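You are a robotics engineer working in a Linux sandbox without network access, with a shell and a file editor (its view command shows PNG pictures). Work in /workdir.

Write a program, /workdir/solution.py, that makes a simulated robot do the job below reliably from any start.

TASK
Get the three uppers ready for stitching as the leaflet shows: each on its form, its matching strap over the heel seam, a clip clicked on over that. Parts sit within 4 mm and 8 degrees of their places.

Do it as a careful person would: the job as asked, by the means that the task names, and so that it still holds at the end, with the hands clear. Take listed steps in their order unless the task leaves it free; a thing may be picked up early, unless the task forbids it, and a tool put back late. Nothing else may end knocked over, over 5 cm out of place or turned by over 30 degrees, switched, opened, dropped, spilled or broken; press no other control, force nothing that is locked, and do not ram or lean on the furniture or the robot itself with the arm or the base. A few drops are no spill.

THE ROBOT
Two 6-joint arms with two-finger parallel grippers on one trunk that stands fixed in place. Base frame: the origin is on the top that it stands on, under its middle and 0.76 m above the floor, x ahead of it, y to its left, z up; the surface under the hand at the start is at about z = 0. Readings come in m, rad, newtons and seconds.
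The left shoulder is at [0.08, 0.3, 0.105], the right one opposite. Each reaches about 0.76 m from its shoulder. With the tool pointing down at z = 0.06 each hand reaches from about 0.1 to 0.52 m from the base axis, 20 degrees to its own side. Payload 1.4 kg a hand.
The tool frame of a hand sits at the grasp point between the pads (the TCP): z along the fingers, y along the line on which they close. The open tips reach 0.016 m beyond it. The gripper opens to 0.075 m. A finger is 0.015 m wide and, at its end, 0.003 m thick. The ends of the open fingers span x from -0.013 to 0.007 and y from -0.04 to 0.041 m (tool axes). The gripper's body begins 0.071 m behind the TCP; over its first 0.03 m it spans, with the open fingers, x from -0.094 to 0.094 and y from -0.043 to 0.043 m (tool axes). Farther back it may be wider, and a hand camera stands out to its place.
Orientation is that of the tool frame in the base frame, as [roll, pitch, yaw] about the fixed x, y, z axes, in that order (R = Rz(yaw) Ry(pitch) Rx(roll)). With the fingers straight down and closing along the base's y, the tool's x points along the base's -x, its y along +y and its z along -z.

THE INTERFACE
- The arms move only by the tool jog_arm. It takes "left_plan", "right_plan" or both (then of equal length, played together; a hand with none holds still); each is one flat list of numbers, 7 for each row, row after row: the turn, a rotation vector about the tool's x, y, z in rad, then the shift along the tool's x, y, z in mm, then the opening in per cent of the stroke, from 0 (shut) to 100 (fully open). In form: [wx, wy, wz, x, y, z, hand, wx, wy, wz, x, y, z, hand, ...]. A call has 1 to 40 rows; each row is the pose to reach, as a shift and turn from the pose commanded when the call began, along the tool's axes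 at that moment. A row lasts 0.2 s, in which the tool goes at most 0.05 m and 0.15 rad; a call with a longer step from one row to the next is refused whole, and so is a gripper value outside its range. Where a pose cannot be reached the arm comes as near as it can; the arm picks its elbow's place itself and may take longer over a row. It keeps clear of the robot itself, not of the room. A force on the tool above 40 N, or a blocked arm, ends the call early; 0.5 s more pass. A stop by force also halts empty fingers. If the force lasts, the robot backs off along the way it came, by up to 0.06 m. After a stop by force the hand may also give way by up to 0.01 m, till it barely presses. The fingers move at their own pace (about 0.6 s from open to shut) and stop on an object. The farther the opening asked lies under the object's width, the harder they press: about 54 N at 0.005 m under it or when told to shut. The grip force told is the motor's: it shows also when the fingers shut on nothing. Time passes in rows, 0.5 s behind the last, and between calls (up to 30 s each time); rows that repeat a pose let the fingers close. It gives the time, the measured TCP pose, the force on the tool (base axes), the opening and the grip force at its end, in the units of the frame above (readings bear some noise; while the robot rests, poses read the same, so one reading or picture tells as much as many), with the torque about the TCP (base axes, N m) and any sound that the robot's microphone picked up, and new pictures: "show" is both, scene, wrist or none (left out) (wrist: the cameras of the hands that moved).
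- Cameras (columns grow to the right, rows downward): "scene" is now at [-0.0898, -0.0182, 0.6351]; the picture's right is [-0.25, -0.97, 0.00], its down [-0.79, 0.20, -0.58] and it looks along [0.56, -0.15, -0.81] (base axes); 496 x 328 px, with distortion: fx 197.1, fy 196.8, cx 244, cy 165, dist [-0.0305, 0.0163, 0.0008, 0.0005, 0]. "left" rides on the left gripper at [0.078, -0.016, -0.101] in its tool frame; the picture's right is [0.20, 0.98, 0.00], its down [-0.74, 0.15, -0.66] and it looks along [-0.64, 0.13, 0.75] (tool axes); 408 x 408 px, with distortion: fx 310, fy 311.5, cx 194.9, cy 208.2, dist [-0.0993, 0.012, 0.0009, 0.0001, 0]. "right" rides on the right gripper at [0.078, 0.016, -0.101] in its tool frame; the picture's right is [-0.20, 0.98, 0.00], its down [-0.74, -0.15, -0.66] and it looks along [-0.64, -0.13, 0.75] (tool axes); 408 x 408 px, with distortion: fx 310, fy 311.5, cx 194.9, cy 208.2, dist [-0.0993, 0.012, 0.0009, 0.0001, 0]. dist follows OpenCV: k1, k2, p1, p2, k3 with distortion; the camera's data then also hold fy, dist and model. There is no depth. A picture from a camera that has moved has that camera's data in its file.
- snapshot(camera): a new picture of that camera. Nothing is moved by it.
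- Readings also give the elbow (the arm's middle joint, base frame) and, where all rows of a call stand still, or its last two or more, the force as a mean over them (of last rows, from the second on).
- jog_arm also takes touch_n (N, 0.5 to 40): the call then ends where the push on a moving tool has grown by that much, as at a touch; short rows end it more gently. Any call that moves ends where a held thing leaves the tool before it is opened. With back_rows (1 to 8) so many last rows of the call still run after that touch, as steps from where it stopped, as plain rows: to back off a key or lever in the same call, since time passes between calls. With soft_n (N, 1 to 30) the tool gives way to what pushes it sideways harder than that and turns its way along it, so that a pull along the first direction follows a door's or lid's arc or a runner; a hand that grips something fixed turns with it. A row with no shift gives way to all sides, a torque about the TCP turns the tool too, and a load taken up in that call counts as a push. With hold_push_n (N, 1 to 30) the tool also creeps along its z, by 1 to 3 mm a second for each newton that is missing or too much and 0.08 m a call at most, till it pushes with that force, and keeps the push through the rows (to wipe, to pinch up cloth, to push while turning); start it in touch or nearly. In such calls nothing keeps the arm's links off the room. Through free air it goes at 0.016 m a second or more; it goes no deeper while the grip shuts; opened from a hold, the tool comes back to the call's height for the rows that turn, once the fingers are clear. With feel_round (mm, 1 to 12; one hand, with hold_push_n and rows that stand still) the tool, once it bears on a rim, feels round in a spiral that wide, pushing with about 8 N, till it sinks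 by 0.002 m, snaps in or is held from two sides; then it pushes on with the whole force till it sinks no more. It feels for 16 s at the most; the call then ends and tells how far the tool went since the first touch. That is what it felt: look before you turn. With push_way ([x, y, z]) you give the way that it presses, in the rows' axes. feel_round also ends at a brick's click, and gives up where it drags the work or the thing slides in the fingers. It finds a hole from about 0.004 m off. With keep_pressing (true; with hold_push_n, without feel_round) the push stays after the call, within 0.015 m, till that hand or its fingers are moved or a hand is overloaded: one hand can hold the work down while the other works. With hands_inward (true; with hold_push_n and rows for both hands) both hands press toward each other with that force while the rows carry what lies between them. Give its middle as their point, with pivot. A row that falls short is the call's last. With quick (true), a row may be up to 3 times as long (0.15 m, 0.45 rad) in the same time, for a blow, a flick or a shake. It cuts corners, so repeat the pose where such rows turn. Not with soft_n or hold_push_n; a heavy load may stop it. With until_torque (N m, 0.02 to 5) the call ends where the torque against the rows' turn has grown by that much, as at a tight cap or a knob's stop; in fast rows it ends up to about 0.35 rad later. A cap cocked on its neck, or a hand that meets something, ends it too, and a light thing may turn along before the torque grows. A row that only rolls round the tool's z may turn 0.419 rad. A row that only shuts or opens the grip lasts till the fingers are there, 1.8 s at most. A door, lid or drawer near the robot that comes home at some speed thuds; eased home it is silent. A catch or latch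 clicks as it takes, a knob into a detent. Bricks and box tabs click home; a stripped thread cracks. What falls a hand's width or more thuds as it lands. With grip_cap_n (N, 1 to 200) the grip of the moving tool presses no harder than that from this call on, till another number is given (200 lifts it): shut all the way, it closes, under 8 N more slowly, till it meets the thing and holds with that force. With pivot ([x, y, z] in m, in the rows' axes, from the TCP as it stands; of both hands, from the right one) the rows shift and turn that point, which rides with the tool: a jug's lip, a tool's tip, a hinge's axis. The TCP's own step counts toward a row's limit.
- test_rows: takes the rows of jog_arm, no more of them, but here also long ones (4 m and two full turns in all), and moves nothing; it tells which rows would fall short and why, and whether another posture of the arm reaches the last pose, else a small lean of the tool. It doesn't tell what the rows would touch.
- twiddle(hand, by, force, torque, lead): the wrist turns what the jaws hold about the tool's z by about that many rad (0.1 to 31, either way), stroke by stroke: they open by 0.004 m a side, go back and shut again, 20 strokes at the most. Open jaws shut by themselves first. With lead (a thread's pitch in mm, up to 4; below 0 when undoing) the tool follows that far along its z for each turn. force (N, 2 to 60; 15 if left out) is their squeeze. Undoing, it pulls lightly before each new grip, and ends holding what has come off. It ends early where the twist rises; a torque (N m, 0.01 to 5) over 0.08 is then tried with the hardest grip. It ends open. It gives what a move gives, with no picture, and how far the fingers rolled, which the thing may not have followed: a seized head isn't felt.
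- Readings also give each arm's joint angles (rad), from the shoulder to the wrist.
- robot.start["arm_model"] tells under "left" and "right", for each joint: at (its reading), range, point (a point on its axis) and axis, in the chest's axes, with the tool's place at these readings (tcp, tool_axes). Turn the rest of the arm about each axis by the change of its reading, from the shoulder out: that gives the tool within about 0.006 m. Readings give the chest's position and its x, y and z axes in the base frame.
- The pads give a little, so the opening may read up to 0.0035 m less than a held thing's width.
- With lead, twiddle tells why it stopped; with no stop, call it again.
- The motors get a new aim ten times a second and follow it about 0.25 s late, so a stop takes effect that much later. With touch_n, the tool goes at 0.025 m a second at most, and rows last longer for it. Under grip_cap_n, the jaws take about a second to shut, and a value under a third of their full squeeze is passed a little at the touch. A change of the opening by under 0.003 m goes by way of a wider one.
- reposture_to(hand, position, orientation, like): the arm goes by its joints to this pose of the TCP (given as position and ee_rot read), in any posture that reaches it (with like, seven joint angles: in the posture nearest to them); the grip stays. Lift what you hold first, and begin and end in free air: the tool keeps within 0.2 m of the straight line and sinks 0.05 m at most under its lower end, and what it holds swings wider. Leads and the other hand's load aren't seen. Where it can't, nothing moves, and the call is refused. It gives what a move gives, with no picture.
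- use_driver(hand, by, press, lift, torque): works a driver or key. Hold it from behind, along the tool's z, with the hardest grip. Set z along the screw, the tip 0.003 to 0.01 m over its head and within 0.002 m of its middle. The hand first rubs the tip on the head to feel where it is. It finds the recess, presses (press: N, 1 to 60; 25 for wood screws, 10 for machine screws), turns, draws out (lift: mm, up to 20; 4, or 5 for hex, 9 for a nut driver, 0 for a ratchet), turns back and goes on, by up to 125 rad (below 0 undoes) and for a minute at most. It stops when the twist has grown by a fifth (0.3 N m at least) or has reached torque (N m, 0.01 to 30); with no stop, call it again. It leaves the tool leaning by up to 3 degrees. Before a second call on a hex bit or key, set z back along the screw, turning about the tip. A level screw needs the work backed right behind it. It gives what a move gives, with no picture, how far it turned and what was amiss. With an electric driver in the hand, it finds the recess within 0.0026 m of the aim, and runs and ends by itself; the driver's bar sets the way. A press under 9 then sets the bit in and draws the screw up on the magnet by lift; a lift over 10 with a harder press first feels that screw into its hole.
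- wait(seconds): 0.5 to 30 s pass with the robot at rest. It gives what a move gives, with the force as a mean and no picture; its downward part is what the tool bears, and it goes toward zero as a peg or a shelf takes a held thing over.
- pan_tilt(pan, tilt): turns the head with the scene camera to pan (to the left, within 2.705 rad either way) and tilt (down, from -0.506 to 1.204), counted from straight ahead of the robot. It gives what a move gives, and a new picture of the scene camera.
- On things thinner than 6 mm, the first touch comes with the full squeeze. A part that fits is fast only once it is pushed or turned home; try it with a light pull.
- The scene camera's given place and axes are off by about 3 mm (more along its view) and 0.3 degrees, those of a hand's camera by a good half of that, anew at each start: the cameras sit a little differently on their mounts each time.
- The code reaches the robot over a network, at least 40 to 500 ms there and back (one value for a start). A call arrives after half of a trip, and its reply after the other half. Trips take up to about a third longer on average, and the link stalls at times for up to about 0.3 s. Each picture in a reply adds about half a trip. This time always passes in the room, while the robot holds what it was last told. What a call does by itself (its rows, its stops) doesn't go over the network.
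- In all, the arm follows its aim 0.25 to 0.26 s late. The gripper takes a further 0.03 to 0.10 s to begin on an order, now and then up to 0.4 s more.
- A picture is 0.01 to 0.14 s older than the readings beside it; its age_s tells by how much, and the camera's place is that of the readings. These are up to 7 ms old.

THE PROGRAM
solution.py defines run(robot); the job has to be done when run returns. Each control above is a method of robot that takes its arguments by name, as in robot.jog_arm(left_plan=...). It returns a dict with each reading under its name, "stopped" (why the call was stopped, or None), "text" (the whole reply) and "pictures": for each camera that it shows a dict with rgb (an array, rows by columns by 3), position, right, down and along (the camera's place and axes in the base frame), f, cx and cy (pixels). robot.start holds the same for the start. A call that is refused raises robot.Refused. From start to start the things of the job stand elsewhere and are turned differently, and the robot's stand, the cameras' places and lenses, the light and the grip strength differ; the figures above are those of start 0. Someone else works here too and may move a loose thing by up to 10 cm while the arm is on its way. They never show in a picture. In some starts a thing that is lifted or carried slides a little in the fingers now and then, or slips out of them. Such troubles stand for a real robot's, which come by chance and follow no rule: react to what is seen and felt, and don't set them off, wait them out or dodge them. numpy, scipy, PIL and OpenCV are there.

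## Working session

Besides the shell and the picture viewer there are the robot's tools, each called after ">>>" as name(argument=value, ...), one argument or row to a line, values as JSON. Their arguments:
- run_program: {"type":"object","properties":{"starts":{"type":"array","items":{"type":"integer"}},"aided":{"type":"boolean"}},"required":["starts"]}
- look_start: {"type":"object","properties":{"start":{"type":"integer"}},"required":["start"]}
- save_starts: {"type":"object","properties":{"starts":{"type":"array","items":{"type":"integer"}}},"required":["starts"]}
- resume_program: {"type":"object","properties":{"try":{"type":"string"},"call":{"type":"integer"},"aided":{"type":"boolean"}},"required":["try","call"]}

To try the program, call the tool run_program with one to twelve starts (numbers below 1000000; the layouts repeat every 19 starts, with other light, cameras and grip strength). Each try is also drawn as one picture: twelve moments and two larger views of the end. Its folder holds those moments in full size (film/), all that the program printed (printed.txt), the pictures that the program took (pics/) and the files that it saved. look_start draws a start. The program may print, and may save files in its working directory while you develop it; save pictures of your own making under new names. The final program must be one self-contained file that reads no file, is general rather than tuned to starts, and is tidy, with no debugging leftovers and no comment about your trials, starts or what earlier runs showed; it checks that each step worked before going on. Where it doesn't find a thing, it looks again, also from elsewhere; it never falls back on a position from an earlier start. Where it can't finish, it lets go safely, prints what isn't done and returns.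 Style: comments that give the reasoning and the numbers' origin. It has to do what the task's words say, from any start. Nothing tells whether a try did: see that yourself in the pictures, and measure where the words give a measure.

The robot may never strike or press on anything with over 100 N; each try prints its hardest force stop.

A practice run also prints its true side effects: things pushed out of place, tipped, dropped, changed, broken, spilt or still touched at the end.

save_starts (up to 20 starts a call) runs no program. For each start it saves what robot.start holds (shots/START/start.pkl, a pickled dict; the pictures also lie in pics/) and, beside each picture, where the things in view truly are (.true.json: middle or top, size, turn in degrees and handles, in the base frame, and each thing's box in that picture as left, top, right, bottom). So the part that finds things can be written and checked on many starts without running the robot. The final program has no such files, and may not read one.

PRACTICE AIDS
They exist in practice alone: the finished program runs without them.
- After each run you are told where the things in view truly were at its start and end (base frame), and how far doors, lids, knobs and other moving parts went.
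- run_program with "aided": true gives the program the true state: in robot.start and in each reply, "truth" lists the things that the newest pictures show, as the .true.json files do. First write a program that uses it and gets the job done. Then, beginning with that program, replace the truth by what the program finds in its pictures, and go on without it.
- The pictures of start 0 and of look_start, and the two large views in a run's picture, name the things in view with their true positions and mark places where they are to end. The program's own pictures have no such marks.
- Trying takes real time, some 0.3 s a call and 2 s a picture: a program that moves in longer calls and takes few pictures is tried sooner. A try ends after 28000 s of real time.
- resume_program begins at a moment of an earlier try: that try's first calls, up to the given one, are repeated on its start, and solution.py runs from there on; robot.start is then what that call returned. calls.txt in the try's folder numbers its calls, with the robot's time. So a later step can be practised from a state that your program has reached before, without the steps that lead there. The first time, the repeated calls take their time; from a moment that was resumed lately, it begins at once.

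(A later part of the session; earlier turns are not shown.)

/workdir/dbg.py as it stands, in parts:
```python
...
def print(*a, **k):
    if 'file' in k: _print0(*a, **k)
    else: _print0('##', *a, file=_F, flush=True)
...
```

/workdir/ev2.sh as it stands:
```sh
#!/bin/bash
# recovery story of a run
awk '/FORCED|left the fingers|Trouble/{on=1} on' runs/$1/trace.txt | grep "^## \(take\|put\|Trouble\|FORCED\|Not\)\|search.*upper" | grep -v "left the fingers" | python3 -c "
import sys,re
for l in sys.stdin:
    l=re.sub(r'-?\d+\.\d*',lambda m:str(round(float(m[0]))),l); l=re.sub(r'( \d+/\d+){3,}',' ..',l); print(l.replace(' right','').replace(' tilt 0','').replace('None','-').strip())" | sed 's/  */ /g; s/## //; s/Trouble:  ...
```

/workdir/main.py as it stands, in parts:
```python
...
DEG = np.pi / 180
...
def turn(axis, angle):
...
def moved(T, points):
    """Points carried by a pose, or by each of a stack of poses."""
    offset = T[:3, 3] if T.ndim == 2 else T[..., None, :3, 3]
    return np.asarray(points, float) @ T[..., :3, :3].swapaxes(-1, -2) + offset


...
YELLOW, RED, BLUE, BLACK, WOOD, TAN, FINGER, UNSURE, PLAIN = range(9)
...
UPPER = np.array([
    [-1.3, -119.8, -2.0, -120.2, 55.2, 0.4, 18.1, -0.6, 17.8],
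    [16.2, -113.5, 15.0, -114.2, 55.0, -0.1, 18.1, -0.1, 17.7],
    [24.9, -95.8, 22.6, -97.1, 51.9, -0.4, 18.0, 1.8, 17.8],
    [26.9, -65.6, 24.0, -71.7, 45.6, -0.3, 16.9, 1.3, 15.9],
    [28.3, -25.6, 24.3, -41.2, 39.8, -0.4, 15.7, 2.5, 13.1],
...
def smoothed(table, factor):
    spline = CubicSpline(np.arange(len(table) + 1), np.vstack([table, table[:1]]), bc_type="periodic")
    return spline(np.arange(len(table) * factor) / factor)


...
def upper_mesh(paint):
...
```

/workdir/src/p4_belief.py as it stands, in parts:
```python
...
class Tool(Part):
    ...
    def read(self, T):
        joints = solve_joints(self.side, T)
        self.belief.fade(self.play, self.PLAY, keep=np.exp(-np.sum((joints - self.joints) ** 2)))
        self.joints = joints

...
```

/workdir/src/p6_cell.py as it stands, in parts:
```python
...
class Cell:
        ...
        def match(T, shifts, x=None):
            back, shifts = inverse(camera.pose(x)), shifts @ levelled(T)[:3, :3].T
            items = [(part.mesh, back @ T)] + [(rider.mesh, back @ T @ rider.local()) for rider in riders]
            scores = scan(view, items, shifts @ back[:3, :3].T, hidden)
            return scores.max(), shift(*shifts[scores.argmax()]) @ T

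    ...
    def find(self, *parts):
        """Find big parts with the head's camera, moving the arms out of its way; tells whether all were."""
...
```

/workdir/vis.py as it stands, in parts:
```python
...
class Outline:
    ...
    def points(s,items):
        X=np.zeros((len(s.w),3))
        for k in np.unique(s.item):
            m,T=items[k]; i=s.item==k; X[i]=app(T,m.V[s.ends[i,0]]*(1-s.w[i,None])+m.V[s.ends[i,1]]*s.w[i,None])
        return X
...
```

>>> run_program(
  starts=[81,84,86],
)

```text
start 81: the program ran to its end; ended at 800 s after 499 calls; force stops 0; side effects: none; picture: runs/033_start81/film.png
truly, at the start (base frame, m): red moulded upper middle [0.403, -0.593, 0.027], turned -163.0 degrees; red folded strap middle [0.159, -0.568, 0.043], turned -118.0 degrees; black moulded upper middle [0.303, 0.012, 0.028], turned -91.0 degrees; black folded strap middle [0.202, -0.485, 0.043], turned -118.0 degrees; blue moulded upper middle [0.346, 0.17, 0.029], turned -77.0 degrees; blue folded strap middle [0.18, -0.527, 0.043], turned -118.0 degrees; binding clip middle [0.158, -0.462, 0.04], turned -118.0 degrees; binding clip middle [0.136, -0.504, 0.04], turned -118.0 degrees; binding clip middle [0.114, -0.545, 0.04], turned -118.0 degrees; gel heel pad middle [0.375, 0.47, 0.018], turned -90.0 degrees; leaflet middle [0.595, -0.201, 0.135], turned -89.0 degrees; forefoot cushion middle [0.313, 0.47, 0.017], turned -90.0 degrees; white bow middle [0.45, 0.475, 0.005], turned -82.0 degrees; parts rest middle [0.3, 0.512, 0.008], turned -90.0 degrees; strap holder middle [0.158, -0.515, 0.032], turned -118.0 degrees
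truly, at the end (base frame, m): red moulded upper middle [0.341, -0.114, 0.039], turned -90.0 degrees; red folded strap middle [0.226, -0.114, 0.046], turned -90.0 degrees; black moulded upper middle [0.344, -0.229, 0.04], turned -90.0 degrees; black folded strap middle [0.227, -0.228, 0.047], turned -90.0 degrees; blue moulded upper middle [0.348, -0.345, 0.041], turned -90.0 degrees; blue folded strap middle [0.227, -0.342, 0.049], turned -92.0 degrees; binding clip middle [0.226, -0.114, 0.068], turned 90.0 degrees; binding clip middle [0.227, -0.229, 0.07], turned 91.0 degrees; binding clip middle [0.227, -0.344, 0.072], turned -92.0 degrees; parts rest middle [0.3, 0.512, 0.008], turned -90.0 degrees; strap holder middle [0.158, -0.515, 0.032], turned -118.0 degrees; white bow middle [0.45, 0.475, 0.005], turned -82.0 degrees
All three uppers are ready for stitching.

start 84: the program ran to its end; ended at 7940 s after 1681 calls; force stops 0; side effects: none; picture: runs/033_start84/film.png
truly, at the start (base frame, m): red moulded upper middle [0.422, -0.599, 0.027], turned 172.0 degrees; black moulded upper middle [0.297, -0.03, 0.028], turned -87.0 degrees; blue moulded upper middle [0.269, 0.156, 0.029], turned -44.0 degrees; binding clip middle [0.17, -0.568, 0.04], turned -58.0 degrees; binding clip middle [0.195, -0.608, 0.04], turned -58.0 degrees; binding clip middle [0.219, -0.648, 0.04], turned -58.0 degrees; gel heel pad middle [0.375, 0.42, 0.018], turned -90.0 degrees; white bow middle [0.45, 0.425, 0.005], turned -82.0 degrees; forefoot cushion middle [0.313, 0.42, 0.017], turned -90.0 degrees; leaflet middle [0.598, -0.236, 0.135], turned -91.0 degrees; parts rest middle [0.3, 0.462, 0.008], turned -90.0 degrees; right insole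 middle [0.295, 0.5, 0.017], turned -90.0 degrees; right cup sole middle [0.3, 0.597, 0.007], turned -88.0 degrees; strap holder middle [0.216, -0.595, 0.032], turned -58.0 degrees
truly, at the end (base frame, m): red moulded upper middle [0.338, -0.477, 0.042], turned 44.0 degrees; red folded strap middle [0.262, -0.622, 0.043], turned -58.0 degrees; black moulded upper middle [0.345, -0.28, 0.04], turned -90.0 degrees; black folded strap middle [0.212, -0.542, 0.043], turned -58.0 degrees; blue moulded upper middle [0.348, -0.394, 0.041], turned -90.0 degrees; blue folded strap middle [0.237, -0.582, 0.043], turned -58.0 degrees; binding clip middle [0.17, -0.568, 0.04], turned -58.0 degrees; binding clip middle [0.195, -0.608, 0.04], turned -58.0 degrees; binding clip middle [0.219, -0.648, 0.04], turned -58.0 degrees; right insole middle [0.295, 0.5, 0.017], turned -90.0 degrees; forefoot cushion middle [0.313, 0.42, 0.017], turned -90.0 degrees; parts rest middle [0.3, 0.462, 0.008], turned -90.0 degrees; steel shank middle [0.24, 0.42, 0.017], turned -90.0 degrees; gel heel pad middle [0.375, 0.42, 0.018], turned -90.0 degrees; strap holder middle [0.216, -0.595, 0.032], turned -58.0 degrees; right cup sole middle [0.3, 0.597, 0.007], turned -88.0 degrees
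red upper is nowhere to be seen. | red upper is nowhere to be seen. | red upper is nowhere to be seen. | red upper is nowhere to be seen. | red upper is nowhere to be seen. | Not done: the red upper on its form; the red strap over its seam; the

start 86: the program ran to its end; ended at 651 s after 466 calls; force stops 0; side effects: none; picture: runs/033_start86/film.png
truly, at the start (base frame, m): red moulded upper middle [0.337, -0.593, 0.027], turned 159.0 degrees; red folded strap middle [0.164, -0.556, 0.043], turned -111.0 degrees; black moulded upper middle [0.348, 0.025, 0.028], turned -90.0 degrees; black folded strap middle [0.198, -0.468, 0.043], turned -111.0 degrees; blue moulded upper middle [0.329, 0.214, 0.029], turned -62.0 degrees; blue folded strap middle [0.181, -0.512, 0.043], turned -111.0 degrees; binding clip middle [0.152, -0.45, 0.04], turned -111.0 degrees; binding clip middle [0.135, -0.494, 0.04], turned -111.0 degrees; binding clip middle [0.117, -0.538, 0.04], turned -111.0 degrees; leaflet middle [0.592, -0.256, 0.135], turned -89.0 degrees; gel heel pad middle [0.375, 0.47, 0.018], turned -90.0 degrees; forefoot cushion middle [0.313, 0.47, 0.017], turned -90.0 degrees; white bow middle [0.45, 0.475, 0.005], turned -82.0 degrees; parts rest middle [0.3, 0.512, 0.008], turned -90.0 degrees; right insole middle [0.295, 0.55, 0.017], turned -90.0 degrees; strap holder middle [0.158, -0.503, 0.032], turned -111.0 degrees
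truly, at the end (base frame, m): red moulded upper middle [0.34, -0.116, 0.039], turned -90.0 degrees; black moulded upper middle [0.344, -0.229, 0.04], turned -90.0 degrees; blue moulded upper middle [0.348, -0.345, 0.041], turned -90.0 degrees; blue folded strap middle [0.227, -0.341, 0.049], turned -93.0 degrees; binding clip middle [0.226, -0.116, 0.068], turned 90.0 degrees; binding clip middle [0.227, -0.229, 0.07], turned 90.0 degrees; binding clip middle [0.227, -0.344, 0.072], turned -92.0 degrees; parts rest middle [0.3, 0.512, 0.008], turned -90.0 degrees; strap holder middle [0.157, -0.503, 0.032], turned -111.0 degrees; white bow middle [0.45, 0.475, 0.005], turned -82.0 degrees; leaflet middle [0.592, -0.256, 0.135], turned -89.0 degrees
black upper has moved. | black upper has moved. | fingers met something 21 mm before the blue upper. | blue strap has left the fingers. | All three uppers are ready for stitching.
```

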